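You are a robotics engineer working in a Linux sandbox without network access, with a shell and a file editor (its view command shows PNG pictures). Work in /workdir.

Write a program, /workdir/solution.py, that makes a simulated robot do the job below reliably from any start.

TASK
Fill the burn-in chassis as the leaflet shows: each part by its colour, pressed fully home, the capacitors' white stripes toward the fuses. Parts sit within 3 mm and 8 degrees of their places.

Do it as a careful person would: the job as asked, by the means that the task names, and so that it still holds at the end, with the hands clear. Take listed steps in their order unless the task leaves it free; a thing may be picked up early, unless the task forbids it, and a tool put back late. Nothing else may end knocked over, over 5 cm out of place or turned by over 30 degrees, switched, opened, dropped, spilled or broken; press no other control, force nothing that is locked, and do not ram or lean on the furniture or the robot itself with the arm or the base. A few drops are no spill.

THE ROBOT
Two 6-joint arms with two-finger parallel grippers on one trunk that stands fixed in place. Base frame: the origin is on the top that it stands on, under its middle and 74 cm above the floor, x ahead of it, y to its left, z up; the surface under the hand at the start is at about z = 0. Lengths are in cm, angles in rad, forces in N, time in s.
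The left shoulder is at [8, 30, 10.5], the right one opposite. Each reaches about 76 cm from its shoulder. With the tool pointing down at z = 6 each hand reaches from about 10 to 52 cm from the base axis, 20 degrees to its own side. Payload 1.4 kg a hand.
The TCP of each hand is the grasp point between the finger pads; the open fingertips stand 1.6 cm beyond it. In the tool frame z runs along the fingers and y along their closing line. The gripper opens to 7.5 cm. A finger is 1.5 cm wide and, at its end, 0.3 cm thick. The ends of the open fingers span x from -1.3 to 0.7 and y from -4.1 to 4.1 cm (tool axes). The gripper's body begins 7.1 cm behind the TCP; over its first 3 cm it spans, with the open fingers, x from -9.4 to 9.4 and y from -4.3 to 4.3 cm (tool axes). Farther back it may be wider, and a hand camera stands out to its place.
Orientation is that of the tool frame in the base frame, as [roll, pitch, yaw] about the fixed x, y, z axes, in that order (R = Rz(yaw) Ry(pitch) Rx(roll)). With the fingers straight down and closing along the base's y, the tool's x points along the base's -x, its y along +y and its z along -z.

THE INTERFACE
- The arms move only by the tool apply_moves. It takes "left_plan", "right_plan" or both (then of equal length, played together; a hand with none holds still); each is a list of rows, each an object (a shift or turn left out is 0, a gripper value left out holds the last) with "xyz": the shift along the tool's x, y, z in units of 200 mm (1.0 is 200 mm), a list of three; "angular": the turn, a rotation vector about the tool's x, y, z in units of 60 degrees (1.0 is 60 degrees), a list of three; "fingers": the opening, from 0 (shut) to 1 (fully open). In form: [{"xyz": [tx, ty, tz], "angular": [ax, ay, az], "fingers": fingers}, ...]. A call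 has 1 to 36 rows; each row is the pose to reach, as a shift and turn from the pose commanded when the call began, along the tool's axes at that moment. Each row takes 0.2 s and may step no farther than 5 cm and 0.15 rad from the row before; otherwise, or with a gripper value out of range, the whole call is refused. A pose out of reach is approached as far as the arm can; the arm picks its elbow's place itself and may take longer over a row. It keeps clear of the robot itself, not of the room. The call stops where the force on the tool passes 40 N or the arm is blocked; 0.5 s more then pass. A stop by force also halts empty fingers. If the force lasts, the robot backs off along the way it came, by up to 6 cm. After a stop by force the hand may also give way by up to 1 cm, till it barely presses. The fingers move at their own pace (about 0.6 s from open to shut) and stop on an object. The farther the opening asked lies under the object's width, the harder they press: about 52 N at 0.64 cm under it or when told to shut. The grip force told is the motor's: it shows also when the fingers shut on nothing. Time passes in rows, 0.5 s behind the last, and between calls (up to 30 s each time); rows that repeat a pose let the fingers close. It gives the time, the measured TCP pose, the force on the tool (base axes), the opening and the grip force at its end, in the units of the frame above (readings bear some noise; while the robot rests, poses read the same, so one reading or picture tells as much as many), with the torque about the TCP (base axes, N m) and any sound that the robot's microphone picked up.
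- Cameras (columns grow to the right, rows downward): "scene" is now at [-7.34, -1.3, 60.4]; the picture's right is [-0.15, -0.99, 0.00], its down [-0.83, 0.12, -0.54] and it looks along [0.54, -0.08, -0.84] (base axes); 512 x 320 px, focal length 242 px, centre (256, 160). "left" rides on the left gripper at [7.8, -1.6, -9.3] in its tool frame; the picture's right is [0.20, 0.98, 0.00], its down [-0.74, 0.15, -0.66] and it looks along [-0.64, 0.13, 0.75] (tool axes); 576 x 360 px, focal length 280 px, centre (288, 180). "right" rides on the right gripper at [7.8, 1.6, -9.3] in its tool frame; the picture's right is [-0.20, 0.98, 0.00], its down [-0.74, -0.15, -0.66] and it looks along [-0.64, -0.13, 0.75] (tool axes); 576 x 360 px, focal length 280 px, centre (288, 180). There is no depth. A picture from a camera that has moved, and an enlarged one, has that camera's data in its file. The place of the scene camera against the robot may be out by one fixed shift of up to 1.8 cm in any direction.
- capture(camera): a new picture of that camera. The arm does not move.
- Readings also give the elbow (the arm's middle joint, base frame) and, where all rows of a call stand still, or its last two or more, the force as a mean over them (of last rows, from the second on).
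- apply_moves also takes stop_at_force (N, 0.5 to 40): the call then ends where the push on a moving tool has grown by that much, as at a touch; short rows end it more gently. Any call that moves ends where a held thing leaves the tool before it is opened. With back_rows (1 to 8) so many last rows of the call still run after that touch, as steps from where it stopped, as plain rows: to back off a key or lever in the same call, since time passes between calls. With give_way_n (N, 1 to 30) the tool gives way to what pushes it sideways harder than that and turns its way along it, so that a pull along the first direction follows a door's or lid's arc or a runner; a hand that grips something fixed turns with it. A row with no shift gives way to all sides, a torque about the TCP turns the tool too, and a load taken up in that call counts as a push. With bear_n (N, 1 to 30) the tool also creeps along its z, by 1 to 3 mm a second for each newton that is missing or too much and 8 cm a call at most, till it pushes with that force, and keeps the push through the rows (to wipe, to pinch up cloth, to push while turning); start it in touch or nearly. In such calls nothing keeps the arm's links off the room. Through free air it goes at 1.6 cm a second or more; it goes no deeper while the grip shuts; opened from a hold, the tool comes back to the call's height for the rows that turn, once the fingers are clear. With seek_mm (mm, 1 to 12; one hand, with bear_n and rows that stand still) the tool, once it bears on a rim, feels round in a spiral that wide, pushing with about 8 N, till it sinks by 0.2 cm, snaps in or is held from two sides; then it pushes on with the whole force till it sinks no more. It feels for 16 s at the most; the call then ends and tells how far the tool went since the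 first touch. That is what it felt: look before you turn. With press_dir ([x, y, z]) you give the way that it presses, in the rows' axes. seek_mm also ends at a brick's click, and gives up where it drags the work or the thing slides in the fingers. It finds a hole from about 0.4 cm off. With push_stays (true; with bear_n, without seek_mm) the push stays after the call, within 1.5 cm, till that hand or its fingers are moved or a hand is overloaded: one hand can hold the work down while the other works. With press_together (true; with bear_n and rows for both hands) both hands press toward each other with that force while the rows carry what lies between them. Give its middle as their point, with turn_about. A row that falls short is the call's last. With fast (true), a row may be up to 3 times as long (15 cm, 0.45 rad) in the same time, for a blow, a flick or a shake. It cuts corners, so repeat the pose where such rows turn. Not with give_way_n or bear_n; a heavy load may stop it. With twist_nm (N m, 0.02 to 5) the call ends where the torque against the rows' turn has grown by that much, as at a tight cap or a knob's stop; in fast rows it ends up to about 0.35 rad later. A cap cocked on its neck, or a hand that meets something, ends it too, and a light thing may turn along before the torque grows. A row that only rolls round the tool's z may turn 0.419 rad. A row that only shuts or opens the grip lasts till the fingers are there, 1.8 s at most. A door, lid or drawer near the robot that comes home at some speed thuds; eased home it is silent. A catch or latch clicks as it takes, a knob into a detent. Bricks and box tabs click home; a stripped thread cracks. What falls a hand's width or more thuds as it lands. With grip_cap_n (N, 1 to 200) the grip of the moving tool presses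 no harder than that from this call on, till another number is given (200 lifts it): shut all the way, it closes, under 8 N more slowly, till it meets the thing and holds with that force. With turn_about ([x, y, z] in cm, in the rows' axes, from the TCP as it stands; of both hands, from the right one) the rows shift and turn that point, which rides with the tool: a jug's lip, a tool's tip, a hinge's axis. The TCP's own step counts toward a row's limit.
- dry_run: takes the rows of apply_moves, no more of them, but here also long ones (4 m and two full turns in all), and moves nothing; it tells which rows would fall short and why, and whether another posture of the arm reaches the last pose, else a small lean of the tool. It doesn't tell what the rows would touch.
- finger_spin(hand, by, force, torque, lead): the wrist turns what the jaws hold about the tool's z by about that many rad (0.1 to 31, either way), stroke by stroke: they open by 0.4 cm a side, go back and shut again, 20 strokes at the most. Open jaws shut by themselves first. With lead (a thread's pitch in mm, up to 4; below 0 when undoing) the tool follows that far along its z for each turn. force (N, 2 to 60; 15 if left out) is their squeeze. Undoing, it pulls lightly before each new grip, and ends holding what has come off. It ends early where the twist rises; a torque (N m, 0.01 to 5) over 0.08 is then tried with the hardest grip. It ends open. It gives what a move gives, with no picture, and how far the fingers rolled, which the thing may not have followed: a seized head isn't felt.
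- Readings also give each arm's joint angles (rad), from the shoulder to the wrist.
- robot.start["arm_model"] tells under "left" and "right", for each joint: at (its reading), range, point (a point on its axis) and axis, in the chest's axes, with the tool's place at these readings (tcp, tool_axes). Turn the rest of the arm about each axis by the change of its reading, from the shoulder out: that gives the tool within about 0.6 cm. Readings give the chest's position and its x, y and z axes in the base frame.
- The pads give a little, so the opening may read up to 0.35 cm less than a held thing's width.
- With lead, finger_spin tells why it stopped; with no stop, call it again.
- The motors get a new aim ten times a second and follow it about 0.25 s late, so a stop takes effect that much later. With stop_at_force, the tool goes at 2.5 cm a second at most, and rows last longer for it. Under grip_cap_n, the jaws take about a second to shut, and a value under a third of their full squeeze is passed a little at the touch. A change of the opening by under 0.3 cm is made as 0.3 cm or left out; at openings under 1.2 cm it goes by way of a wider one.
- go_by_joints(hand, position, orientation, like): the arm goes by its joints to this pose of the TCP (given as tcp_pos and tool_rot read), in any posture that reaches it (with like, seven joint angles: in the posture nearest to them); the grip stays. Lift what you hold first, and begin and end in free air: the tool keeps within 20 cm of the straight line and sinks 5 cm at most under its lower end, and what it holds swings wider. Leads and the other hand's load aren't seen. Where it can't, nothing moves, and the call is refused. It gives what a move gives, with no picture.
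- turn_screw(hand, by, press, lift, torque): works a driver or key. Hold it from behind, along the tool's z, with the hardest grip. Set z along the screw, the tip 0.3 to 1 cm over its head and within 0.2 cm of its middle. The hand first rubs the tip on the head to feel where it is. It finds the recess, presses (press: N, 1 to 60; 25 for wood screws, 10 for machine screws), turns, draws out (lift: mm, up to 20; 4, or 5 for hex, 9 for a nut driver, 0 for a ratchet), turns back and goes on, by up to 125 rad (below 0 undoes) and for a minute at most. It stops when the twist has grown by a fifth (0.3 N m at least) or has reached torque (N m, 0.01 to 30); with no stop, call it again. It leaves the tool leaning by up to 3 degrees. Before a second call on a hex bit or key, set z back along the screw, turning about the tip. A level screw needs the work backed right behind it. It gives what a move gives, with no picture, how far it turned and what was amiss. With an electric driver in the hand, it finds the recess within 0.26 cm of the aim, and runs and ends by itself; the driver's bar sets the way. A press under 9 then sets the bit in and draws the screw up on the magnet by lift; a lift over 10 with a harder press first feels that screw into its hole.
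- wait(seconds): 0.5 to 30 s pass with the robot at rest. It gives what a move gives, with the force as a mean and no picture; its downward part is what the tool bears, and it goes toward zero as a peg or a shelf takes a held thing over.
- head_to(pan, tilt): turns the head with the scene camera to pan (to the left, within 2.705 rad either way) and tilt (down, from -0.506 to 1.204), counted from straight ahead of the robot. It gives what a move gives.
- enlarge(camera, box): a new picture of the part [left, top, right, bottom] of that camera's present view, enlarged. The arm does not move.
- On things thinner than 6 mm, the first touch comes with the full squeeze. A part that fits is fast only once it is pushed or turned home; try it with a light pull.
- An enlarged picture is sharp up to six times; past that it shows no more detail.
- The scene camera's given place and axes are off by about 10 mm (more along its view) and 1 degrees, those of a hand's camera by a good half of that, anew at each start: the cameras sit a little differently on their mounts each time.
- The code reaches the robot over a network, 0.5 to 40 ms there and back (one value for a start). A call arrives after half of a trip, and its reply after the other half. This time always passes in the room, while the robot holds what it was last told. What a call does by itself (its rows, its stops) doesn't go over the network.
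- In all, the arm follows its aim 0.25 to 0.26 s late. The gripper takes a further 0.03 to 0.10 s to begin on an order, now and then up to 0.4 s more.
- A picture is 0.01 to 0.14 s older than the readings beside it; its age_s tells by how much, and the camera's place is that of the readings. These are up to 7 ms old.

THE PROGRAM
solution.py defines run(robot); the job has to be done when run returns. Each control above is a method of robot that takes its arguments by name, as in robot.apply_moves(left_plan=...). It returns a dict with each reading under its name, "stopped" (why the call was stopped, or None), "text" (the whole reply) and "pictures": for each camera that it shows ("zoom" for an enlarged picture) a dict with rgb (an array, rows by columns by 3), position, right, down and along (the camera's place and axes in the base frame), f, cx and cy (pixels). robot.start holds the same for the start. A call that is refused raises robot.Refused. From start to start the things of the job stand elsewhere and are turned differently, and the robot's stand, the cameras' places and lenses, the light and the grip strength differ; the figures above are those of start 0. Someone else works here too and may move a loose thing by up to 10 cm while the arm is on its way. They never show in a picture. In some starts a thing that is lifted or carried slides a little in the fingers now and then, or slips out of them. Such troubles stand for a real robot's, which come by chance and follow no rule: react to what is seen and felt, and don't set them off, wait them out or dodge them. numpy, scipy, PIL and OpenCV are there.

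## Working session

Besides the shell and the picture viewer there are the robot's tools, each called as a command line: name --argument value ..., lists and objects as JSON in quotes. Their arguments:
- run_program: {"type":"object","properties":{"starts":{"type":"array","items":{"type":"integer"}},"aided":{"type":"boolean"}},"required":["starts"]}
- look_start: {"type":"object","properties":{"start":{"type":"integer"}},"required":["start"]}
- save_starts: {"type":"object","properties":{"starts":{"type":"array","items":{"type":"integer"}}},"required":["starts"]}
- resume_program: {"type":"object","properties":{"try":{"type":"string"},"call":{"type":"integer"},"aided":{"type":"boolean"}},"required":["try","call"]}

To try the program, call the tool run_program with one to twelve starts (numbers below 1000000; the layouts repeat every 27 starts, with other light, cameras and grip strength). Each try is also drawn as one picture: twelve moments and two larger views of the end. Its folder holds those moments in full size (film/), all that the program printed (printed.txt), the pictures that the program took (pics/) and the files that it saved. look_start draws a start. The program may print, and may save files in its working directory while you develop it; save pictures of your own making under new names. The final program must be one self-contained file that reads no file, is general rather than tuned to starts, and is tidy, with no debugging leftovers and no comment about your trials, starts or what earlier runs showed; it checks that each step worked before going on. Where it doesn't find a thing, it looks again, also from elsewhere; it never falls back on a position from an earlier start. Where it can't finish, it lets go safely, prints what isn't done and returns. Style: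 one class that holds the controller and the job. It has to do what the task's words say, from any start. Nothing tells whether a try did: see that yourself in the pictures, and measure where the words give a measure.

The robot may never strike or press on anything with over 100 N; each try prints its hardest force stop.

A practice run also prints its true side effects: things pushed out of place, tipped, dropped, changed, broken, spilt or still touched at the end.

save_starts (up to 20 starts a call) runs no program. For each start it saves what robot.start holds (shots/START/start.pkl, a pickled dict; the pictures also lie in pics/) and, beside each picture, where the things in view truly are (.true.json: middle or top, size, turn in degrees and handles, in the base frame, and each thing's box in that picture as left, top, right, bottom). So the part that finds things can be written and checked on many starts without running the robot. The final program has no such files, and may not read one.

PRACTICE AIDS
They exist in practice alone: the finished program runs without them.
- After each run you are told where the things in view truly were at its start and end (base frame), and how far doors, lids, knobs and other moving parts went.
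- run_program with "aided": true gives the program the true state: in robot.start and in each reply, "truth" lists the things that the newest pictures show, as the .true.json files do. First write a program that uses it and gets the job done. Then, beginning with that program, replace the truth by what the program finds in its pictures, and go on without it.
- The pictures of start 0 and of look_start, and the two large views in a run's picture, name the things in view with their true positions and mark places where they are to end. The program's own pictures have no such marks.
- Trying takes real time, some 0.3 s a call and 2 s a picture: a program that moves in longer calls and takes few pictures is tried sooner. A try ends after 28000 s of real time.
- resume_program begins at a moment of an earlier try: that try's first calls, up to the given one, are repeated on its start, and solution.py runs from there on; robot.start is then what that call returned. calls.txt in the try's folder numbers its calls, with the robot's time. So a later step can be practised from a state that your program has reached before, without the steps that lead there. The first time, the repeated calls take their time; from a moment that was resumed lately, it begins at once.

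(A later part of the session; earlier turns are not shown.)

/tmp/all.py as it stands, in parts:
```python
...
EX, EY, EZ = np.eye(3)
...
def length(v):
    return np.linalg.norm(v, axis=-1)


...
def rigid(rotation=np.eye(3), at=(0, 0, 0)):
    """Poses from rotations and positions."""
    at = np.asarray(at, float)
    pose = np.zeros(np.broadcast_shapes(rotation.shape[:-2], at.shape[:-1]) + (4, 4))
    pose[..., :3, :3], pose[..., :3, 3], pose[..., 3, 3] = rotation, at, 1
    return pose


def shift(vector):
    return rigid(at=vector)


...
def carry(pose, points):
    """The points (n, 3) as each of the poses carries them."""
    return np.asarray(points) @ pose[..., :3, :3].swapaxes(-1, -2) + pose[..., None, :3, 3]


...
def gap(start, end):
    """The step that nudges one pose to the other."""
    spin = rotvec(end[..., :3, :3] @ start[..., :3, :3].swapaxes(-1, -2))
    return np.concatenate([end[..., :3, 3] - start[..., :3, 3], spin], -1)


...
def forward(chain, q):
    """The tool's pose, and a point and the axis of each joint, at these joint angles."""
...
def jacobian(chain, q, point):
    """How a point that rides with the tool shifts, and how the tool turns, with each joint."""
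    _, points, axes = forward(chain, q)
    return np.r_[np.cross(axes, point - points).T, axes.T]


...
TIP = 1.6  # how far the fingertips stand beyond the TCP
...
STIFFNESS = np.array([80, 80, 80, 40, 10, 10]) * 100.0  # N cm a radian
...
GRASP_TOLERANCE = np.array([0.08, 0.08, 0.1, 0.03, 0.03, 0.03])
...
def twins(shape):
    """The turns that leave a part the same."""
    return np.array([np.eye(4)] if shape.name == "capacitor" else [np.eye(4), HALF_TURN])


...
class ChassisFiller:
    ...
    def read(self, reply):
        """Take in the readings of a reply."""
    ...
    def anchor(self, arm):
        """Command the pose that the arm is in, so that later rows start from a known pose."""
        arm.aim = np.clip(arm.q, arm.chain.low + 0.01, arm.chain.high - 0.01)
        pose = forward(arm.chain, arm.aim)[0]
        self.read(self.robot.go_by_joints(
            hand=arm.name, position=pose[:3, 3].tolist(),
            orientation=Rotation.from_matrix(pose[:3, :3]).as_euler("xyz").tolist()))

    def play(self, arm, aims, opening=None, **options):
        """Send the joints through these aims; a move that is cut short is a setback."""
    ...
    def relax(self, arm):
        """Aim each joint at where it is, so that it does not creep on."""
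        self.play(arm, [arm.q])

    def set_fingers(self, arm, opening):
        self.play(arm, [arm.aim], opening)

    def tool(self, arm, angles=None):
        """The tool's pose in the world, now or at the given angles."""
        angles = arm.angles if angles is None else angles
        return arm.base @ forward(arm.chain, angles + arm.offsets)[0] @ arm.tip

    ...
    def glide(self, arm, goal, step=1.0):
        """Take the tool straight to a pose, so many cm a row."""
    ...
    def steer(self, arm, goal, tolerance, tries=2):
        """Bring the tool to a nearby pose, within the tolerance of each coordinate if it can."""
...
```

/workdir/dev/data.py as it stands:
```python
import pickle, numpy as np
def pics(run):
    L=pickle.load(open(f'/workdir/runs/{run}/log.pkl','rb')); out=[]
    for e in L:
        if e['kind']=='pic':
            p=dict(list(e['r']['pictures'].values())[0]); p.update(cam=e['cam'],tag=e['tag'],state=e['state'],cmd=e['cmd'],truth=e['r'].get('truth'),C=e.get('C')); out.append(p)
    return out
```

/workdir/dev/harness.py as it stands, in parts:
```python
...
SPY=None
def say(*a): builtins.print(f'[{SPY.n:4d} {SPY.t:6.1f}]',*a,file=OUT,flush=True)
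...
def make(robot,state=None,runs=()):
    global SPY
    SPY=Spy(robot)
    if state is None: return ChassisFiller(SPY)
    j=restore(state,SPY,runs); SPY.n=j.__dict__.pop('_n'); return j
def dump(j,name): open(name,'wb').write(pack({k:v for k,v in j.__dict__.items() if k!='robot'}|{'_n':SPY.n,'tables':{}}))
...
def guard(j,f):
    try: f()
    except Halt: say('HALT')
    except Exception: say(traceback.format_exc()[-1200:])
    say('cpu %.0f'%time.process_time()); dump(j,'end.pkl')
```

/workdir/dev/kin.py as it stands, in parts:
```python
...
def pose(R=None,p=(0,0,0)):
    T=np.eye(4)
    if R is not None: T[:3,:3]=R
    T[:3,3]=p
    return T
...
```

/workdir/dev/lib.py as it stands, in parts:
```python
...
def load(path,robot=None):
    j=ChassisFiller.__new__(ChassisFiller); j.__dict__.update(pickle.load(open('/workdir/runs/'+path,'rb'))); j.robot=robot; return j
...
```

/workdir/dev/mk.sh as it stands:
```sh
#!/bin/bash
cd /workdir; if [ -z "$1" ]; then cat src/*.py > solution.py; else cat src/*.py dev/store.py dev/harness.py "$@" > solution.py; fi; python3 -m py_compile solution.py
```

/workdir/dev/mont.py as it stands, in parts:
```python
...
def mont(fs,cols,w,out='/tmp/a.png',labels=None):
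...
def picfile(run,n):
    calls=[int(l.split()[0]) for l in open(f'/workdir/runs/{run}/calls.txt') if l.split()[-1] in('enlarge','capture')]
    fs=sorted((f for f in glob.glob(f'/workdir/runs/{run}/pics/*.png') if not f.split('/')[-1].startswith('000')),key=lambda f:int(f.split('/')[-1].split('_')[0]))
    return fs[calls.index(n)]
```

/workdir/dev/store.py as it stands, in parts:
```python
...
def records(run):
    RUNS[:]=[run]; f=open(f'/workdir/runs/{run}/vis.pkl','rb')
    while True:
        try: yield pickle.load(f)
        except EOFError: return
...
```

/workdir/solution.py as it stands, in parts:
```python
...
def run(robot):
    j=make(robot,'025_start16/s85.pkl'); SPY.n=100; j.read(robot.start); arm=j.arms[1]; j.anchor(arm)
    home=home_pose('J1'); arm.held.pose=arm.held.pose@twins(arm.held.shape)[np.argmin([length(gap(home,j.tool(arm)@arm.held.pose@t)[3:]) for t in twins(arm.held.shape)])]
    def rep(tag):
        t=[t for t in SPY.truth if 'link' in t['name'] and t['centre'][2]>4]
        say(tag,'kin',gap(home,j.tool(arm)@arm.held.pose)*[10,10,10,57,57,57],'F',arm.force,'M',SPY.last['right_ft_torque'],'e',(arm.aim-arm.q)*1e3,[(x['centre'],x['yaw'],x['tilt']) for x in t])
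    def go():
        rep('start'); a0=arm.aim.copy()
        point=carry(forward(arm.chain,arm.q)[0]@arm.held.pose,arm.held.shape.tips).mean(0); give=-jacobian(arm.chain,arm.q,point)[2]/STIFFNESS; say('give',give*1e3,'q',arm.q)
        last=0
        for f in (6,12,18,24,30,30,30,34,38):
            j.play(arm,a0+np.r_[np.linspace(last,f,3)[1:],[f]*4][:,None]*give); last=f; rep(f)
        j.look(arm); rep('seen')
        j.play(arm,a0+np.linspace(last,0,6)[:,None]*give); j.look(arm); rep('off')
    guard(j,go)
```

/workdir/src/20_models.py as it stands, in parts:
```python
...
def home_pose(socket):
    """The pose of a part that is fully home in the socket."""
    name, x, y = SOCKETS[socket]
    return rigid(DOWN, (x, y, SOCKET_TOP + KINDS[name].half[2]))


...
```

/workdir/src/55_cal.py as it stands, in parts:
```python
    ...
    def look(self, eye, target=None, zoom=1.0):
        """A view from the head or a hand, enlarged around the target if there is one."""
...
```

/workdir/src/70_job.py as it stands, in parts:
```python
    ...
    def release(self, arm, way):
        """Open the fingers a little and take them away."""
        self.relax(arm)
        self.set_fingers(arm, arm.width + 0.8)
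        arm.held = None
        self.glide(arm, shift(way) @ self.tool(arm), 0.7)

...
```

```bash
cd /workdir; cut -c1-220 runs/025_start16/out.txt | head -120
```

```text
[  29    9.8] survey 13
[  73  111.1] prepared [('blu', 'fus', '2.17'), ('blu', 'fus', '0.97'), ('yel', 'fus', '1.27'), ('ora', 'rel', '1.15'), ('ora', 'rel', '1.82'), ('yel', 'fus', '1.20'), ('blu', 'cap', '0.90'), ('red', 'lin', '0.90'), ('or
[  73  111.1] PICK J1 right red [ -6.9  -25.49   3.89] cost 0.03 onward 0.01 lean   0 roll -90 at [0.  0.  1.1] tilt 2 open 2.8
[  75  113.9]   located red link [ -7.01 -25.54   4.13] [ 0. -0. -1.] m 0.77 err [-0.01 -0.04  0.23]
[  83  122.4]   closed right w 1.11 lean   0 roll -90 at [-0.02  0.    0.77] miss [0.03 0.06 0.1 ]
[  85  124.3]   held lean   0 roll -90 at [-0.    0.    0.83] score 0.39 share 0.93 moved 0.08
[  85  124.3]        err [ 0.04 -0.    0.11]
[  85  124.3] SEAT J1 right lean   0 roll -90 at [-0.    0.    0.83]
[  88  127.9]   held lean  -1 roll -90 at [-0.09 -0.02  0.95] score 0.39 share 0.93 moved 0.20
[  88  127.9]        err [ 0.09 -0.09 -0.02]
[  91  130.6]     pins [-3.34  0.92  6.31  0.13  1.12  0.19] grip [-0.06 -0.01  0.88] err [ 0.11 -0.01  0.12]
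[  94  132.7]     pins [ 2.13 -0.42  5.69 -0.27 -0.1   0.23] grip [-0.07 -0.01  0.91] err [ 0.11 -0.03  0.06]
[  97  134.8]     pins [ 1.19 -0.5   5.86 -0.53 -0.1   1.53] grip [-0.07 -0.01  0.9 ] err [ 0.12 -0.03  0.08]
[  98  137.1]   press 12
[ 100  140.5]     pins [-0.31 -0.47 -8.37  0.11  2.62  0.55] grip [-0.08 -0.01  0.92] err [ 0.06 -0.05  0.05]
[ 101  142.0]   press 27
[ 103  146.4]   proud 0.61 kin 0.59 err [ 0.    0.   -0.61]
[ 104  147.8]   press 31
[ 106  152.3]   proud 0.54 kin 0.49 err [ 0.    0.   -0.51]
[ 107  153.7]   press 34
[ 109  158.4]   proud 0.48 kin 0.41 err [ 0.1   0.   -0.41]
[ 109  158.4] ** Setback J1 the part does not go home
[ 110  160.4]   press -8
[ 111  163.3]   press -16
[ 113  166.9]   held lean  -3 roll -90 at [-0.12 -0.02  1.01] score 0.45 share 0.93 moved 0.16
[ 113  166.9]        err [0.05 0.02 0.02]
[ 113  166.9] SEAT J1 right lean  -3 roll -90 at [-0.12 -0.02  1.01]
[ 116  168.8]   held lean  -3 roll -90 at [-0.13 -0.02  1.03] score 0.44 share 0.90 moved 0.03
[ 116  168.8]        err [-0.05 -0.03 -0.11]
[ 119  171.5] ** Setback J1 the sockets are not seen
[ 121  173.5]   held lean  -5 roll -90 at [-0.14 -0.03  1.06] score 0.45 share 0.98 moved 0.07
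[ 121  173.5]        err [-0.03 -0.06 -0.21]
[ 121  173.5] SEAT J1 right lean  -5 roll -90 at [-0.14 -0.03  1.06]
[ 124  175.4]   held lean  -3 roll -90 at [-0.16 -0.03  1.09] score 0.45 share 0.98 moved 0.08
[ 124  175.4]        err [-0.02  0.02 -0.15]
[ 127  178.1] ** Setback J1 the sockets are not seen
[ 128  180.1] PUT right
[ 140  194.5] survey 13
[ 140  194.5] PICK F1 right yellow [ -6.81 -19.06   3.62] cost 0.06 onward 0.02 lean   0 roll  90 at [0.   0.   1.45] tilt 4 open 2.6
[ 142  201.6]   located yellow fuse [ -7.01 -19.13   3.79] [-0.05  0.02 -1.  ] m 0.97 err [-0.04 -0.12  0.11]
[ 148  207.7]   closed right w 1.01 lean  -0 roll  90 at [-0.02  0.    1.5 ] miss [ 0.02  0.01 -0.04]
[ 150  209.6]   held lean  -0 roll  90 at [-0.   -0.05  1.53] score 0.62 share 1.00 moved 0.13
[ 150  209.6]        err [ 0.06 -0.12  0.08]
[ 150  209.6] SEAT F1 right lean  -0 roll  90 at [-0.   -0.05  1.53]
[ 153  214.5]   held lean  -0 roll  90 at [-0.01 -0.05  1.56] score 0.61 share 1.00 moved 0.04
[ 153  214.5]        err [ 0.02 -0.18 -0.02]
[ 156  217.2] ** Setback F1 the sockets are not seen
[ 158  219.2]   held lean  -0 roll  89 at [-0.06 -0.06  1.62] score 0.59 share 0.98 moved 0.08
[ 158  219.2]        err [-0.14  0.15 -0.08]
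[ 158  219.2] SEAT F1 right lean  -0 roll  89 at [-0.06 -0.06  1.62]
[ 161  221.1]   held lean  -0 roll  89 at [-0.08 -0.06  1.64] score 0.61 share 1.00 moved 0.03
[ 161  221.1]        err [ 0.03  0.1  -0.04]
[ 164  223.8] ** Setback F1 the sockets are not seen
[ 166  225.8]   held lean   0 roll  89 at [-0.08 -0.06  1.64] score 0.61 share 1.00 moved 0.02
[ 166  225.8]        err [ 0.07 -0.01 -0.05]
[ 166  225.8] SEAT F1 right lean   0 roll  89 at [-0.08 -0.06  1.64]
[ 169  227.7]   held lean  -0 roll  90 at [-0.02 -0.05  1.55] score 0.62 share 1.00 moved 0.13
[ 169  227.7]        err [ 0.07 -0.07  0.09]
[ 172  230.3] ** Setback F1 the sockets are not seen
[ 173  232.4] PUT right
[ 186  247.2] survey 12
[ 186  247.2] PICK C1 left blue [13.03 16.03  2.98] cost 1.78 onward 1.59 lean-150 roll  30 at [0.44 0.   1.57] tilt 33 open 4.1
[ 188  257.0]   located blue capacitor [14.32 15.74  2.16] [0.93 0.31 0.2 ] m 0.48 err [ 1.32 -0.13  0.25]
[ 190  262.6]   located blue capacitor [13.67 16.16  2.22] [-1.   -0.04  0.02] m 1.17 err [-0.16  0.14  0.22]
[ 192  266.0]   located blue capacitor [13.88 16.34  2.08] [-1.   -0.05  0.01] m 0.92 err [0.05 0.31 0.08]
[ 199  274.1]   closed left w 2.35 lean 120 roll  90 at [-0.81  0.    1.46] miss [-0.09 -0.09  0.1 ]
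[ 201  276.0]   held lean 119 roll  87 at [-0.54 -0.02  1.36] score 0.62 share 0.98 moved 0.34
[ 201  276.0]        err [-0.04 -0.03 -0.01]
[ 201  276.0] PASS left cost 1.88
[ 201  276.0]   meeting [-0.68 -0.92  0.98 -0.74  0.78  0.75] lean   0 roll   0 at [0.   0.   2.42] room 0.55
[ 203  280.9]   held lean 119 roll  88 at [-0.52 -0.02  1.32] score 0.50 share 0.94 moved 0.07
[ 203  280.9]        err [-0.04  0.26 -0.01]
[ 206  289.6]   offered [ 0.04 -0.29  0.24 -0.29  0.21  0.13]
[ 208  291.2]   offered [ 0.01  0.1   0.06  1.73 10.83 -4.99]
[ 213  297.2]   closed right w 2.35 lean   1 roll  -0 at [0.16 0.   2.32] miss [-0.16  0.04  0.11]
[ 217  301.0]   held lean   3 roll  -1 at [ 0.13 -0.02  2.58] score 0.44 share 0.97 moved 0.33
[ 217  301.0]        err [0.1  0.22 0.28]
[ 218  305.4] SEAT C1 right lean   3 roll  -1 at [ 0.13 -0.02  2.58]
[ 222  312.1]   held lean   2 roll  -1 at [ 0.12 -0.01  2.59] score 0.55 share 0.98 moved 0.03
[ 222  312.1]        err [-0.01  0.06 -0.06]
[ 225  314.9] ** Setback C1 the sockets are not seen
[ 227  316.8]   held lean   2 roll  -1 at [ 0.11 -0.01  2.6 ] score 0.54 share 0.97 moved 0.01
[ 227  316.8]        err [ 0.    0.06 -0.  ]
[ 227  316.8] SEAT C1 right lean   2 roll  -1 at [ 0.11 -0.01  2.6 ]
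[ 230  318.8]   held lean   3 roll  -1 at [ 0.11 -0.02  2.6 ] score 0.55 share 0.99 moved 0.01
[ 230  318.8]        err [0.02 0.14 0.01]
[ 233  321.5] ** Setback C1 the sockets are not seen
[ 235  323.5]   held lean   3 roll  -1 at [ 0.1  -0.02  2.62] score 0.54 share 0.97 moved 0.02
[ 235  323.5]        err [-0.03  0.18 -0.09]
[ 235  323.5] SEAT C1 right lean   3 roll  -1 at [ 0.1  -0.02  2.62]
[ 238  325.5]   held lean   3 roll  -1 at [ 0.1  -0.02  2.61] score 0.56 share 0.99 moved 0.01
[ 238  325.5]        err [ 0.02  0.12 -0.02]
[ 241  328.1]     pins [ 0.09  5.04  7.37 -0.09 -0.01 -0.13] grip [ 0.13 -0.01  2.58] err [0.01 0.61 0.04]
[ 244  330.2] ** Setback C1 the sockets are not seen
[ 245  332.2] PUT right
[ 256  345.8] survey 11
[ 256  345.8] PICK K1 left orange [ 4.88 35.07  2.03] cost 1.10 onward 1.09 lean -90 roll 180 at [0.68 0.   1.3 ] tilt 0 open 4.4
[ 258  352.6]   located orange relay [ 4.69 35.2   2.06] [-0.37 -0.93 -0.02] m 1.53 err [-0.02  0.19 -0.05]
[ 265  360.6]   closed left w 2.73 lean -91 roll  -0 at [0.59 0.   0.77] miss [ 0.07 -0.09  0.29]
[ 267  362.3]   held lean -91 roll   0 at [ 0.6 -0.   0.8] score 0.94 share 0.95 moved 0.07
[ 267  362.3]        err [-0.    0.15 -0.03]
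[ 267  362.3] PASS left cost 1.09
[ 267  362.3]   meeting [-0.41 -0.21  0.42 -0.27  0.58 -1.09] lean   0 roll -90 at [0.   0.   1.95] room 0.68
[ 269  368.0]   held lean -92 roll   1 at [ 0.64 -0.01  0.75] score 0.91 share 0.91 moved 0.08
[ 269  368.0]        err [-0.04 -0.    0.11]
[ 271  373.9]   offered [-0.06  0.09  0.1   0.43  0.06 -0.46]
[ 273  375.5]   offered [ 0.03  0.07  0.04  0.12 -0.16  0.09]
[ 278  381.2]   closed right w 2.52 lean  -0 roll -90 at [-0.06  0.    1.93] miss [ 0.02 -0.02  0.05]
[ 282  385.0]   held lean   2 roll -91 at [-0.02  0.01  2.02] score 0.77 share 0.99 moved 0.17
[ 282  385.0]        err [0.12 0.29 0.16]
[ 283  388.4] SEAT K1 right lean   2 roll -91 at [-0.02  0.01  2.02]
[ 286  394.4]   held lean  -0 roll  90 at [0.03 0.   1.95] score 0.75 share 0.95 moved 0.18
[ 286  394.4]        err [-0.01  0.16  0.1 ]
[ 289  397.2] ** Setback K1 the sockets are not seen
[ 291  399.2]   held lean  -0 roll  90 at [0.04 0.   1.94] score 0.74 share 0.94 moved 0.01
[ 291  399.2]        err [0.03 0.01 0.06]
[ 291  399.2] SEAT K1 right lean  -0 roll  90 at [0.04 0.   1.94]
[ 294  401.1]   held lean   0 roll  90 at [ 0.03 -0.    1.95] score 0.76 share 0.99 moved 0.02
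[ 294  401.1]        err [-0.03 -0.01  0.06]
[ 297  403.8] ** Setback K1 the sockets are not seen
```

View /workdir/start0/pics/000_scene.png

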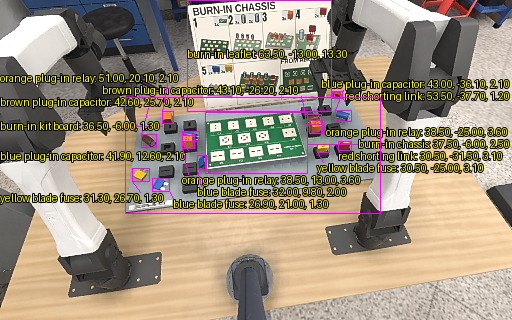

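```bash
cd /workdir; cat > /tmp/a.py <<'E'
exec(open('/workdir/dev/lib.py').read())
run='025_start16'
print(open(f'runs/{run}/calls.txt').read().split('\n')[148:158])
fs=[picfile(run,n) for n in (88-1,91,116-1,119,152,156,221,225,285,289)]
mont(fs,3,500)
E
python3 /tmp/a.py
```

```text
['149 209.6 s apply_moves', '150 209.6 s enlarge', '151 214.5 s apply_moves', '152 214.5 s capture', '153 214.7 s enlarge', '154 216.5 s apply_moves', '155 217.2 s apply_moves', '156 217.2 s capture', '157 219.2 s apply_moves', '158 219.2 s enlarge']
```

View /tmp/a.png

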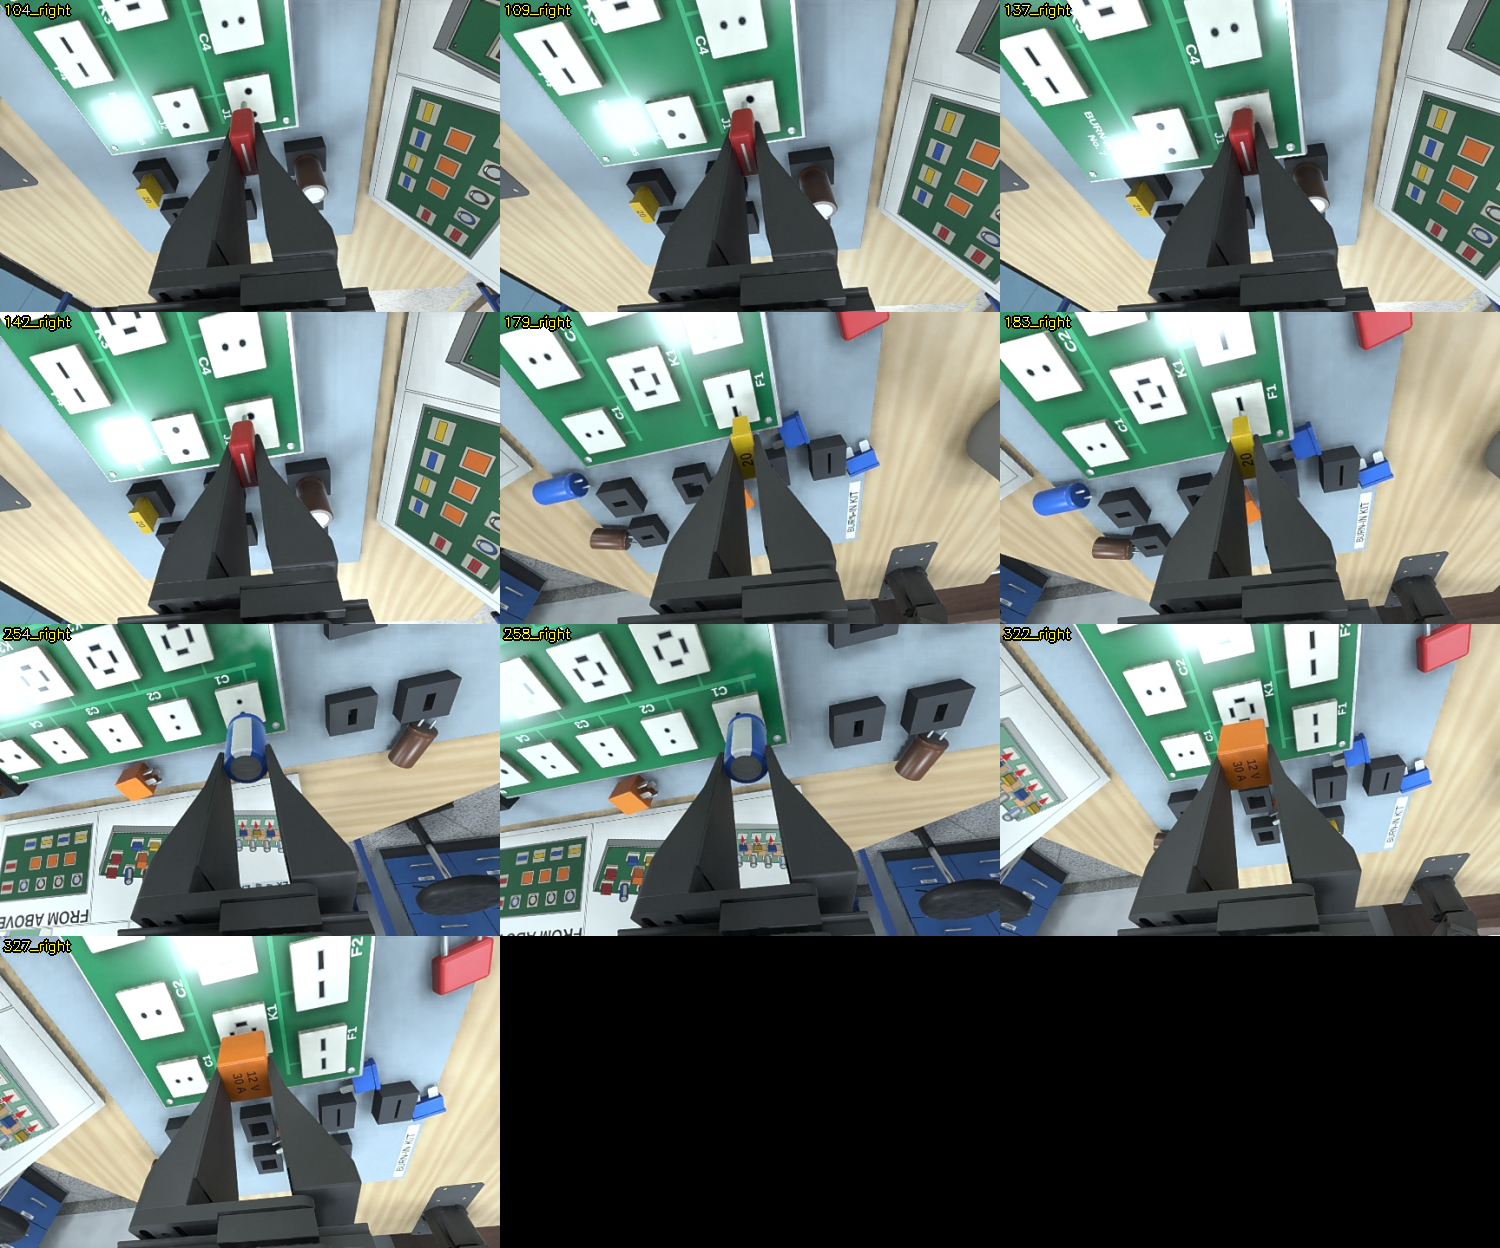

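```bash
cd /workdir; cat runs/026*/out.txt | cut -c1-250; cat > /tmp/a.py <<'E'
exec(open('/workdir/dev/lib.py').read())
for s in (0,3,5,8,13,16):
    last=None; out=[]
    for kind,n,p in records(f'025_start{s}'):
        # cheap: only truth
        try:
            class U(pickle.Unpickler):
                def persistent_load(s,p): return None
            d=U(io.BytesIO(p)).load()
        except Exception as e: continue
        c=[t for t in d['truth'] or [] if 'chassis' in t['name']]
        if c:
            k=(tuple(c[0]['centre']),c[0]['yaw'])
            if k!=last: out.append((n,k)); last=k
    print(s,out)
E
python3 /tmp/a.py; grep -n "not seen" runs/025_start{0,3,5,8,13}/out.txt | cut -c1-100
```

```text
[ 101  141.5] start kin [1.07 0.63 7.6  1.74 2.67 0.77] F [ 0.7 -0.6  0.3] M [-0.05, -0.01, 0.0] e [-0.26  1.92 -0.94  1.32 -0.39 -2.42] [([37.8, -31.8, 5.4], -90.0, 3)]
[ 101  141.5] give [ 0.    3.66  2.77 -0.64  5.35  0.19] q [ 0.87 -0.11  0.35 -0.18 -0.05  2.42]
[ 102  143.2] 6 kin [ 0.87 -0.41  6.72  1.46  2.78  0.71] F [ 1.  -0.4  6. ] M [-0.03, 0.02, -0.04] e [ 0.24 22.77 14.53 -1.01 26.4  -1.95] [([37.8, -31.9, 5.4], -90.0, 3)]
[ 103  144.9] 12 kin [ 0.65 -1.11  5.63  1.4   2.94  0.49] F [-0.3  0.9  9.6] M [-0.04, -0.04, -0.05] e [ 1.84 42.44 29.76 -3.71 56.98 -3.12] [([37.8, -31.8, 5.3], -90.0, 3)]
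[ 104  146.7] 18 kin [ 0.45 -0.84  4.74  1.29  2.94  0.49] F [ 0.6  0.3 15.1] M [-0.08, -0.07, -0.01] e [ 0.14 65.16 42.22 -3.58 87.21 -3.78] [([37.8, -31.8, 5.3], -90.0, 3)]
[ 105  148.4] 24 kin [ 0.34 -1.43  4.14  1.29  3.06  0.49] F [ 0.2  0.  20. ] M [-0.14, -0.13, -0.06] e [  1.74  84.77  59.38  -7.58 118.76  -0.95] [([37.8, -31.8, 5.3], -90.0, 3)]
[ 106  150.1] 30 kin [-1.66 -0.76  0.76  1.28  3.86  0.64] F [ 0.   1.6 22.5] M [-0.19, -0.32, -0.05] e [ -0.75  98.69  71.83 -12.81 147.77   0.29] [([37.8, -31.8, 5.3], -90.0, 3)]
[ 107  151.8] 30 kin [-1.66 -0.76  0.76  1.28  3.86  0.64] F [-0.7  0.9 23.9] M [-0.19, -0.34, -0.1] e [ -0.75  98.69  71.83 -12.81 147.77   0.29] [([37.8, -31.8, 5.3], -90.0, 3)]
[ 108  153.6] 30 kin [-1.65 -0.78  0.77  1.16  3.85  0.64] F [-1.2 -0.3 23.9] M [-0.2, -0.31, -0.07] e [ -1.7   99.18  71.64 -12.63 145.89  -0.81] [([37.8, -31.8, 5.3], -90.0, 3)]
[ 109  155.3] 34 kin [-2.3  -1.28 -1.02  1.17  4.25  0.43] F [-1.3  1.8 26.5] M [-0.25, -0.4, -0.04] e [ -0.36 108.65  81.68 -15.68 165.95  -2.43] [([37.8, -31.8, 5.3], -90.0, 3)]
[ 110  157.0] 38 kin [-2.4  -1.79 -1.42  1.05  4.25  0.43] F [ 1.3  1.2 29.6] M [-0.22, -0.34, -0.13] e [  0.21 123.39  91.47 -16.59 185.35  -1.25] [([37.8, -31.8, 5.3], -90.0, 3)]
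[ 111  157.0] Traceback (most recent call last):
  File "solution.py", line 2092, in guard
    try: f()
         ~^^
  File "solution.py", line 2108, in go
    j.look(arm); rep('seen')
                 ~~~^^^^^^^^
  File "solution.py", line 2101, in rep
    say(tag,'kin',gap(home,j.tool(arm)@arm.held.pose)*[10,10,10,57,57,57],'F',arm.force,'M',SPY.last['right_ft_torque'],'e',(arm.aim-arm.q)*1e3,[(x['centre'],x['yaw'],x['tilt']) for x in t])
                                                                                            ~~~~~~~~^^^^^^^^^^^^^^^^^^^
KeyError: 'right_ft_torque'

[ 111  157.0] cpu 1
0 [(13, ((37.5, -6.0, 2.5), -90.0))]
3 [(75, ((37.5, -11.0, 2.5), -90.0)), (154, ((37.9, -10.7, 2.5), -92.0)), (157, ((38.0, -10.7, 2.5), -92.0)), (177, ((38.5, -10.4, 2.5), -94.0))]
5 [(74, ((37.5, -16.0, 2.5), -90.0)), (128, ((37.9, -15.9, 3.3), -91.0)), (131, ((37.6, -16.0, 2.9), -90.0)), (160, ((37.6, -15.9, 2.5), -90.0)), (218, ((37.6, -16.0, 2.5), -90.0)), (230, ((36.7, -14.6, 2.5), -86.0))]
8 [(73, ((37.5, -16.0, 2.5), -90.0)), (105, ((37.8, -16.0, 3.3), -91.0)), (108, ((37.6, -16.0, 3.0), -90.0)), (137, ((37.6, -16.0, 2.5), -90.0)), (207, ((37.7, -14.7, 2.5), -89.0)), (219, ((37.6, -14.6, 2.5), -89.0)), (247, ((38.6, -14.2, 2.5), -92.0))]
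13 [(13, ((37.5, -6.0, 2.5), -90.0))]
16 [(13, ((32.5, -21.0, 2.5), -90.0)), (113, ((32.7, -21.3, 3.6), -89.0)), (116, ((32.6, -21.4, 3.6), -90.0)), (121, ((32.6, -21.6, 2.5), -90.0))]
runs/025_start3/out.txt:56:[ 172  231.7] ** Setback F1 the sockets are not seen
runs/025_start3/out.txt:65:[ 183  248.8] ** Setback F1 the sockets are not seen
runs/025_start3/out.txt:88:[ 230  319.1] ** Setback C1 the sockets are not seen
runs/025_start3/out.txt:94:[ 238  325.7] ** Setback C1 the sockets are not seen
runs/025_start3/out.txt:105:[ 269  364.1] ** Setback K1 the sockets are not seen
runs/025_start3/out.txt:111:[ 277  370.6] ** Setback K1 the sockets are not seen
runs/025_start3/out.txt:117:[ 285  377.1] ** Setback K1 the sockets are not seen
runs/025_start3/out.txt:155:[ 379  509.8] ** Setback J2 the part is not seen in the fingers
runs/025_start3/out.txt:157:[ 382  516.3] ** Setback J2 the part is not seen in the fingers
runs/025_start3/out.txt:168:[ 411  550.8] ** Setback F1 the sockets are not seen
runs/025_start3/out.txt:174:[ 419  557.3] ** Setback F1 the sockets are not seen
runs/025_start5/out.txt:91:[ 236  318.5] ** Setback C1 the sockets are not seen
runs/025_start5/out.txt:102:[ 272  356.9] ** Setback K1 the sockets are not seen
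runs/025_start5/out.txt:108:[ 280  363.4] ** Setback K1 the sockets are not seen
runs/025_start5/out.txt:114:[ 288  370.0] ** Setback K1 the sockets are not seen
runs/025_start5/out.txt:134:[ 336  430.5] ** Setback J1 the part is not seen in the fingers
runs/025_start5/out.txt:136:[ 337  430.5] ** Setback J1 the part is not seen in the fingers
runs/025_start5/out.txt:138:[ 338  430.5] ** Setback J1 the part is not seen in the fingers
runs/025_start5/out.txt:149:[ 372  468.4] ** Setback F2 the sockets are not seen
runs/025_start5/out.txt:155:[ 380  474.9] ** Setback F2 the sockets are not seen
runs/025_start5/out.txt:161:[ 388  481.4] ** Setback F2 the sockets are not seen
runs/025_start8/out.txt:81:[ 213  292.4] ** Setback C1 the sockets are not seen
runs/025_start8/out.txt:92:[ 225  314.1] ** Setback C1 the sockets are not seen
runs/025_start8/out.txt:117:[ 279  399.7] ** Setback K1 the sockets are not seen
runs/025_start8/out.txt:123:[ 287  406.3] ** Setback K1 the sockets are not seen
runs/025_start8/out.txt:129:[ 295  412.9] ** Setback K1 the sockets are not seen
runs/025_start8/out.txt:140:[ 324  451.5] ** Setback J1 the sockets are not seen
runs/025_start8/out.txt:146:[ 332  458.0] ** Setback J1 the sockets are not seen
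runs/025_start8/out.txt:152:[ 340  464.6] ** Setback J1 the sockets are not seen
runs/025_start8/out.txt:181:[ 404  560.1] ** Setback F2 the sockets are not seen
runs/025_start13/out.txt:34:[ 139  202.8] ** Setback C1 the sockets are not seen
```

```bash
cd /workdir; cat > dev/x1.py <<'E'
def run(robot):
    j=make(robot,'025_start16/s85.pkl'); SPY.n=100; j.read(robot.start); arm=j.arms[1]; j.anchor(arm)
    home=home_pose('J1'); arm.held.pose=arm.held.pose@twins(arm.held.shape)[np.argmin([length(gap(home,j.tool(arm)@arm.held.pose@t)[3:]) for t in twins(arm.held.shape)])]
    def rep(tag):
        t=[t for t in SPY.truth if ('link' in t['name'] and t['centre'][2]>4) or 'chassis' in t['name']]
        say(tag,'kin',gap(home,j.tool(arm)@arm.held.pose)*[10,10,10,57,57,57],'F',arm.force,'M',SPY.last.get('right_ft_torque'),[(x['centre'],x['yaw'],x.get('tilt')) for x in t])
    def go():
        rep('start')
        for f in (8,16,20,24,24,28,28,32,32,35,35,20,8,0):
            point=carry(forward(arm.chain,arm.q)[0]@arm.held.pose,arm.held.shape.tips).mean(0); give=-jacobian(arm.chain,arm.q,point)[2]/STIFFNESS
            goal=arm.q+f*give
            j.play(arm,np.r_[np.linspace(arm.aim,goal,3)[1:],[goal]*3]); rep(f)
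    guard(j,go)
E
dev/mk.sh dev/x1.py
```

```text
(no output)
```

resume_program --try "025_start16" --call 100 --aided true

```text
start 16: the program ran to its end; ended at 163 s after 15 calls; force stops 0; side effects: burn link8 is still touched; picture: runs/027_start16/film.png
truly, at the start (base frame, cm): blue plug-in capacitor middle [45.9, -5.0, 2.0], turned 90.0 degrees; brown plug-in capacitor middle [45.8, 4.0, 2.0], turned -108.0 degrees; brown plug-in capacitor middle [41.5, -40.0, 4.2], turned 0.0 degrees; blue plug-in capacitor middle [38.9, -55.7, 2.1], turned 73.0 degrees; orange plug-in relay middle [30.4, 0.2, 2.6], turned -78.0 degrees; orange plug-in relay middle [37.0, 13.5, 2.1], turned 158.0 degrees; orange plug-in relay middle [44.7, -23.8, 2.1], turned 11.0 degrees; red shorting link middle [38.3, -46.4, 1.4], turned -5.0 degrees; red shorting link middle [25.5, -46.5, 3.1], turned -90.0 degrees; yellow blade fuse middle [25.5, -40.0, 3.1], turned -90.0 degrees; blue blade fuse middle [25.7, -5.3, 3.1], turned 98.0 degrees; yellow blade fuse middle [25.5, 4.5, 3.1], turned -90.0 degrees; blue blade fuse middle [16.6, -1.0, 1.3], turned -163.0 degrees
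truly, at the end (base frame, cm): blue plug-in capacitor middle [45.9, -5.0, 2.0], turned 90.0 degrees; brown plug-in capacitor middle [45.8, 4.0, 2.0], turned -108.0 degrees; brown plug-in capacitor middle [41.5, -40.0, 4.2], turned 0.0 degrees; orange plug-in relay middle [30.4, 0.2, 2.6], turned -78.0 degrees; orange plug-in relay middle [37.0, 13.5, 2.1], turned 158.0 degrees; orange plug-in relay middle [44.7, -23.8, 2.1], turned 11.0 degrees; red shorting link middle [38.3, -46.4, 1.4], turned -5.0 degrees; red shorting link middle [37.8, -31.8, 5.2], turned -90.0 degrees; yellow blade fuse middle [25.5, -40.0, 3.1], turned -90.0 degrees; blue blade fuse middle [25.7, -5.2, 3.0], turned 97.0 degrees; yellow blade fuse middle [25.5, 4.5, 3.1], turned -90.0 degrees; blue blade fuse middle [16.6, -1.0, 1.3], turned -163.0 degrees; burn-in chassis middle [32.5, -21.0, 2.5], turned -90.0 degrees; burn-in kit board middle [31.5, -21.0, 1.3], turned -90.0 degrees; burn-in leaflet middle [58.5, -28.0, 13.3], turned -90.0 degrees
```

```bash
cd /workdir; cat $(ls -d runs/* | tail -1)/out.txt | cut -c1-220
```

```text
[ 101  141.5] start kin [1.07 0.63 7.7  1.74 2.67 0.77] F [0.1 0.1 0.3] M [-0.09, 0.01, -0.05] [([37.8, -31.8, 5.4], -90.0, 3), ([32.5, -21.0, 2.5], -90.0, 0)]
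[ 102  143.0] 8 kin [ 0.46 -0.33  6.13  1.34  2.89  0.6 ] F [0.7 1.4 5.7] M [-0.01, -0.05, 0.02] [([37.8, -31.8, 5.3], -90.0, 3), ([32.5, -21.0, 2.5], -90.0, 0)]
[ 103  144.5] 16 kin [ 0.65 -0.34  5.14  1.28  2.94  0.6 ] F [ 1.9  0.3 13.8] M [-0.08, -0.07, 0.03] [([37.8, -31.8, 5.3], -90.0, 3), ([32.5, -21.0, 2.5], -90.0, 0)]
[ 104  146.0] 20 kin [ 0.54 -1.13  4.44  1.29  3.06  0.49] F [ 0.1  1.5 17.1] M [-0.1, -0.11, -0.02] [([37.8, -31.8, 5.3], -90.0, 3), ([32.5, -21.0, 2.5], -90.0, 0)]
[ 105  147.6] 24 kin [ 0.23 -1.15  3.85  1.17  3.17  0.5 ] F [ 1.1  0.4 21.5] M [-0.19, -0.15, 0.01] [([37.8, -31.8, 5.3], -90.0, 3), ([32.5, -21.0, 2.5], -90.0, 0)]
[ 106  149.1] 24 kin [ 0.43 -1.35  3.95  1.17  3.17  0.44] F [-0.5  1.2 21.6] M [-0.22, -0.22, 0.03] [([37.8, -31.8, 5.3], -90.0, 3), ([32.5, -21.0, 2.5], -90.0, 0)]
[ 107  150.6] 28 kin [-1.23 -1.07  1.46  1.17  3.62  0.46] F [-1.   1.6 23.2] M [-0.24, -0.32, -0.04] [([37.8, -31.8, 5.3], -90.0, 3), ([32.5, -21.0, 2.5], -90.0, 0)]
[ 108  152.1] 28 kin [-1.66 -0.58  0.07  1.16  3.96  0.53] F [-1.   0.7 23.7] M [-0.25, -0.4, 0.0] [([37.8, -31.8, 5.3], -90.0, 3), ([32.5, -21.0, 2.5], -90.0, 0)]
[ 109  153.6] 32 kin [-1.88 -1.09 -1.22  1.05  4.13  0.48] F [ 0.5  1.5 28.3] M [-0.28, -0.28, 0.0] [([37.8, -31.8, 5.3], -90.0, 3), ([32.5, -21.0, 2.5], -90.0, 0)]
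[ 110  155.2] 32 kin [-1.9  -1.49 -1.42  1.05  4.24  0.37] F [ 1.1  0.7 27.8] M [-0.26, -0.32, -0.03] [([37.8, -31.8, 5.3], -90.0, 3), ([32.5, -21.0, 2.5], -90.0, 0)]
[ 111  156.7] 35 kin [-2.1  -1.72 -2.1   0.88  4.35  0.25] F [ 0.5  1.2 30.4] M [-0.33, -0.38, 0.03] [([37.8, -31.8, 5.2], -90.0, 3), ([32.5, -21.0, 2.5], -90.0, 0)]
[ 112  158.2] 35 kin [-2.1  -1.62 -2.3   0.88  4.35  0.25] F [-1.5  1.6 28.9] M [-0.36, -0.46, 0.0] [([37.8, -31.8, 5.2], -90.0, 3), ([32.5, -21.0, 2.5], -90.0, 0)]
[ 113  159.7] 20 kin [ 0.42 -1.31  3.08  0.77  3.32  0.32] F [-2.9  1.3 18.7] M [-0.29, -0.42, -0.07] [([37.8, -31.8, 5.2], -90.0, 3), ([32.5, -21.0, 2.5], -90.0, 0)]
[ 114  161.3] 8 kin [ 0.84 -0.4   4.37  0.89  3.16  0.43] F [-1.6  0.4  7.7] M [-0.11, -0.25, -0.02] [([37.8, -31.8, 5.2], -90.0, 3), ([32.5, -21.0, 2.5], -90.0, 0)]
[ 115  162.8] 0 kin [1.14 0.45 5.35 1.17 3.04 0.38] F [ 0.4 -0.5  1.8] M [-0.11, -0.24, -0.04] [([37.8, -31.8, 5.2], -90.0, 3), ([32.5, -21.0, 2.5], -90.0, 0)]
[ 115  162.8] cpu 1
```

```bash
cd /workdir; cat > dev/x1.py <<'E'
def run(robot):
    j=make(robot,'025_start16/s85.pkl'); SPY.n=100; j.read(robot.start); arm=j.arms[1]; j.anchor(arm)
    home=home_pose('J1'); part=arm.held
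    def rep(tag):
        t=[t for t in SPY.truth if ('link' in t['name'] and t['centre'][2]>4) or 'chassis' in t['name']]
        say(tag,'tip',(carry(j.tool(arm),[[0,0,TIP]])[0]-home[:3,3]-1.29*EZ)*10,'F',arm.force,'M',SPY.last.get('right_ft_torque'),[(x['centre'],x['yaw'],x.get('tilt')) for x in t])
        L.append((arm.q,arm.aim,arm.force,SPY.last.get('right_ft_torque')))
    L=[]
    def go():
        rep('start')
        j.release(arm,2.8*EZ); rep('released')
        j.set_fingers(arm,0)
        T=j.tool(arm); goal=rigid(T[:3,:3],home[:3,3]+(1.29+1.1)*EZ)@shift(-TIP*EZ)
        j.steer(arm,goal,GRASP_TOLERANCE/2,3); j.relax(arm); j.look(arm); rep('over')
        j.glide(arm,shift(-0.6*EZ)@goal,.2); j.relax(arm); rep('down')
        for f in (6,10,14,18,22,26,30,34,34,20,8,0):
            point=carry(forward(arm.chain,arm.q)[0],[[0,0,TIP]])[0]; give=-jacobian(arm.chain,arm.q,point)[2]/STIFFNESS
            goal=arm.q+f*give
            j.play(arm,np.r_[np.linspace(arm.aim,goal,3)[1:],[goal]*3]); rep(f)
        j.look(arm)
    guard(j,go); pickle.dump(L,open('L.pkl','wb'))
E
dev/mk.sh dev/x1.py
```

```text
(no output)
```

resume_program --try "025_start16" --call 100 --aided true

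```text
start 16: the program ran to its end; ended at 168 s after 23 calls; force stops 0; side effects: burn link8 is still touched; picture: runs/028_start16/film.png
truly, at the start (base frame, cm): blue plug-in capacitor middle [45.9, -5.0, 2.0], turned 90.0 degrees; brown plug-in capacitor middle [45.8, 4.0, 2.0], turned -108.0 degrees; brown plug-in capacitor middle [41.5, -40.0, 4.2], turned 0.0 degrees; blue plug-in capacitor middle [38.9, -55.7, 2.1], turned 73.0 degrees; orange plug-in relay middle [30.4, 0.2, 2.6], turned -78.0 degrees; orange plug-in relay middle [37.0, 13.5, 2.1], turned 158.0 degrees; orange plug-in relay middle [44.7, -23.8, 2.1], turned 11.0 degrees; red shorting link middle [38.3, -46.4, 1.4], turned -5.0 degrees; red shorting link middle [25.5, -46.5, 3.1], turned -90.0 degrees; yellow blade fuse middle [25.5, -40.0, 3.1], turned -90.0 degrees; blue blade fuse middle [25.7, -5.3, 3.1], turned 98.0 degrees; yellow blade fuse middle [25.5, 4.5, 3.1], turned -90.0 degrees; blue blade fuse middle [16.6, -1.0, 1.3], turned -163.0 degrees
truly, at the end (base frame, cm): blue plug-in capacitor middle [45.9, -5.0, 2.0], turned 90.0 degrees; brown plug-in capacitor middle [45.8, 4.0, 2.0], turned -108.0 degrees; brown plug-in capacitor middle [41.5, -40.0, 4.2], turned 0.0 degrees; orange plug-in relay middle [30.4, 0.2, 2.6], turned -78.0 degrees; orange plug-in relay middle [37.0, 13.5, 2.1], turned 158.0 degrees; orange plug-in relay middle [44.7, -23.8, 2.1], turned 11.0 degrees; red shorting link middle [38.3, -46.4, 1.4], turned -5.0 degrees; red shorting link middle [37.7, -31.8, 4.7], turned -90.0 degrees; yellow blade fuse middle [25.5, -40.0, 3.1], turned -90.0 degrees; blue blade fuse middle [25.7, -5.2, 3.0], turned 97.0 degrees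; yellow blade fuse middle [25.5, 4.5, 3.1], turned -90.0 degrees; blue blade fuse middle [16.6, -1.0, 1.3], turned -163.0 degrees; burn-in chassis middle [32.5, -21.0, 2.5], turned -90.0 degrees; burn-in kit board middle [31.5, -21.0, 1.3], turned -90.0 degrees; burn-in leaflet middle [58.5, -28.0, 13.3], turned -90.0 degrees
```

```bash
cd /workdir; cat $(ls -d runs/* | tail -1)/out.txt | cut -c1-220
```

```text
[ 101  141.5] start tip [  0.64   0.87 -12.84] F [0.1 0.1 0.3] M [-0.09, 0.01, -0.05] [([37.8, -31.8, 5.4], -90.0, 3), ([32.5, -21.0, 2.5], -90.0, 0)]
[ 104  145.2] released tip [-0.47  1.1  14.06] F [ 0.5 -0.2 -2.7] M [-0.01, -0.08, 0.01] [([37.7, -31.8, 4.9], -90.0, 0), ([32.5, -21.0, 2.5], -90.0, 0)]
[ 108  147.9] over tip [ 0.07  0.46 11.82] F [0.3 0.6 0.6] M None [([37.7, -31.8, 4.9], -90.0, 0), ([32.5, -21.0, 2.5], -90.0, 0)]
[ 110  150.2] down tip [-1.2   0.29  3.23] F [-0.1  0.1  0.1] M [0.01, 0.0, 0.01] [([37.7, -31.8, 4.9], -89.0, 0), ([32.5, -21.0, 2.5], -90.0, 0)]
[ 111  151.7] 6 tip [-1.53 -0.91  2.16] F [0.3 0.3 5.4] M [0.07, 0.04, 0.04] [([37.7, -31.8, 4.9], -90.0, 0), ([32.5, -21.0, 2.5], -90.0, 0)]
[ 112  153.2] 10 tip [-1.55 -0.95  1.67] F [1.4 0.4 8.1] M [0.0, 0.05, 0.06] [([37.7, -31.8, 4.9], -90.0, 0), ([32.5, -21.0, 2.5], -90.0, 0)]
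[ 113  154.8] 14 tip [-1.78 -1.07  1.18] F [ 0.4 -0.2 11.6] M [0.02, -0.05, 0.04] [([37.7, -31.8, 4.8], -90.0, 0), ([32.5, -21.0, 2.5], -90.0, 0)]
[ 114  156.3] 18 tip [-2.22 -1.11  0.39] F [-1.6 -0.2 15.1] M [0.04, -0.11, -0.01] [([37.7, -31.8, 4.8], -90.0, 2), ([32.5, -21.0, 2.5], -90.0, 0)]
[ 115  157.8] 22 tip [-1.71 -1.2  -0.81] F [ 1.2  0.5 19.9] M [0.0, -0.07, 0.03] [([37.7, -31.8, 4.7], -90.0, 0), ([32.5, -21.0, 2.5], -90.0, 0)]
[ 116  159.3] 26 tip [-3.08 -1.01 -2.2 ] F [ 0.2  0.1 23.2] M [-0.02, -0.14, 0.01] [([37.7, -31.8, 4.7], -90.0, 0), ([32.5, -21.0, 2.5], -90.0, 0)]
[ 117  160.8] 30 tip [-3.71 -0.73 -4.38] F [ 1.7 -0.5 26.7] M [0.01, -0.19, 0.02] [([37.7, -31.8, 4.7], -90.0, 0), ([32.5, -21.0, 2.5], -90.0, 0)]
[ 118  162.4] 34 tip [-4.08 -1.53 -5.97] F [ 3.3  0.2 30.1] M [-0.08, -0.12, 0.09] [([37.7, -31.8, 4.7], -90.0, 0), ([32.5, -21.0, 2.5], -90.0, 0)]
[ 119  163.9] 34 tip [-4.08 -1.72 -6.07] F [ 2.2  0.2 31. ] M [-0.1, -0.22, 0.06] [([37.7, -31.8, 4.7], -90.0, 0), ([32.5, -21.0, 2.5], -90.0, 0)]
[ 120  165.4] 20 tip [-1.57 -1.3  -0.9 ] F [-0.1  0.6 20.9] M [-0.08, -0.12, 0.08] [([37.7, -31.8, 4.7], -90.0, 0), ([32.5, -21.0, 2.5], -90.0, 0)]
[ 121  166.9] 8 tip [-1.52 -0.37  0.58] F [ 0.4 -0.1  8.4] M [-0.05, -0.06, 0.0] [([37.7, -31.8, 4.7], -90.0, 0), ([32.5, -21.0, 2.5], -90.0, 0)]
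[ 122  168.5] 0 tip [-1.52  0.31  1.56] F [0.1 0.8 1. ] M [-0.11, -0.04, 0.0] [([37.7, -31.8, 4.7], -90.0, 0), ([32.5, -21.0, 2.5], -90.0, 0)]
[ 123  168.5] cpu 1
```

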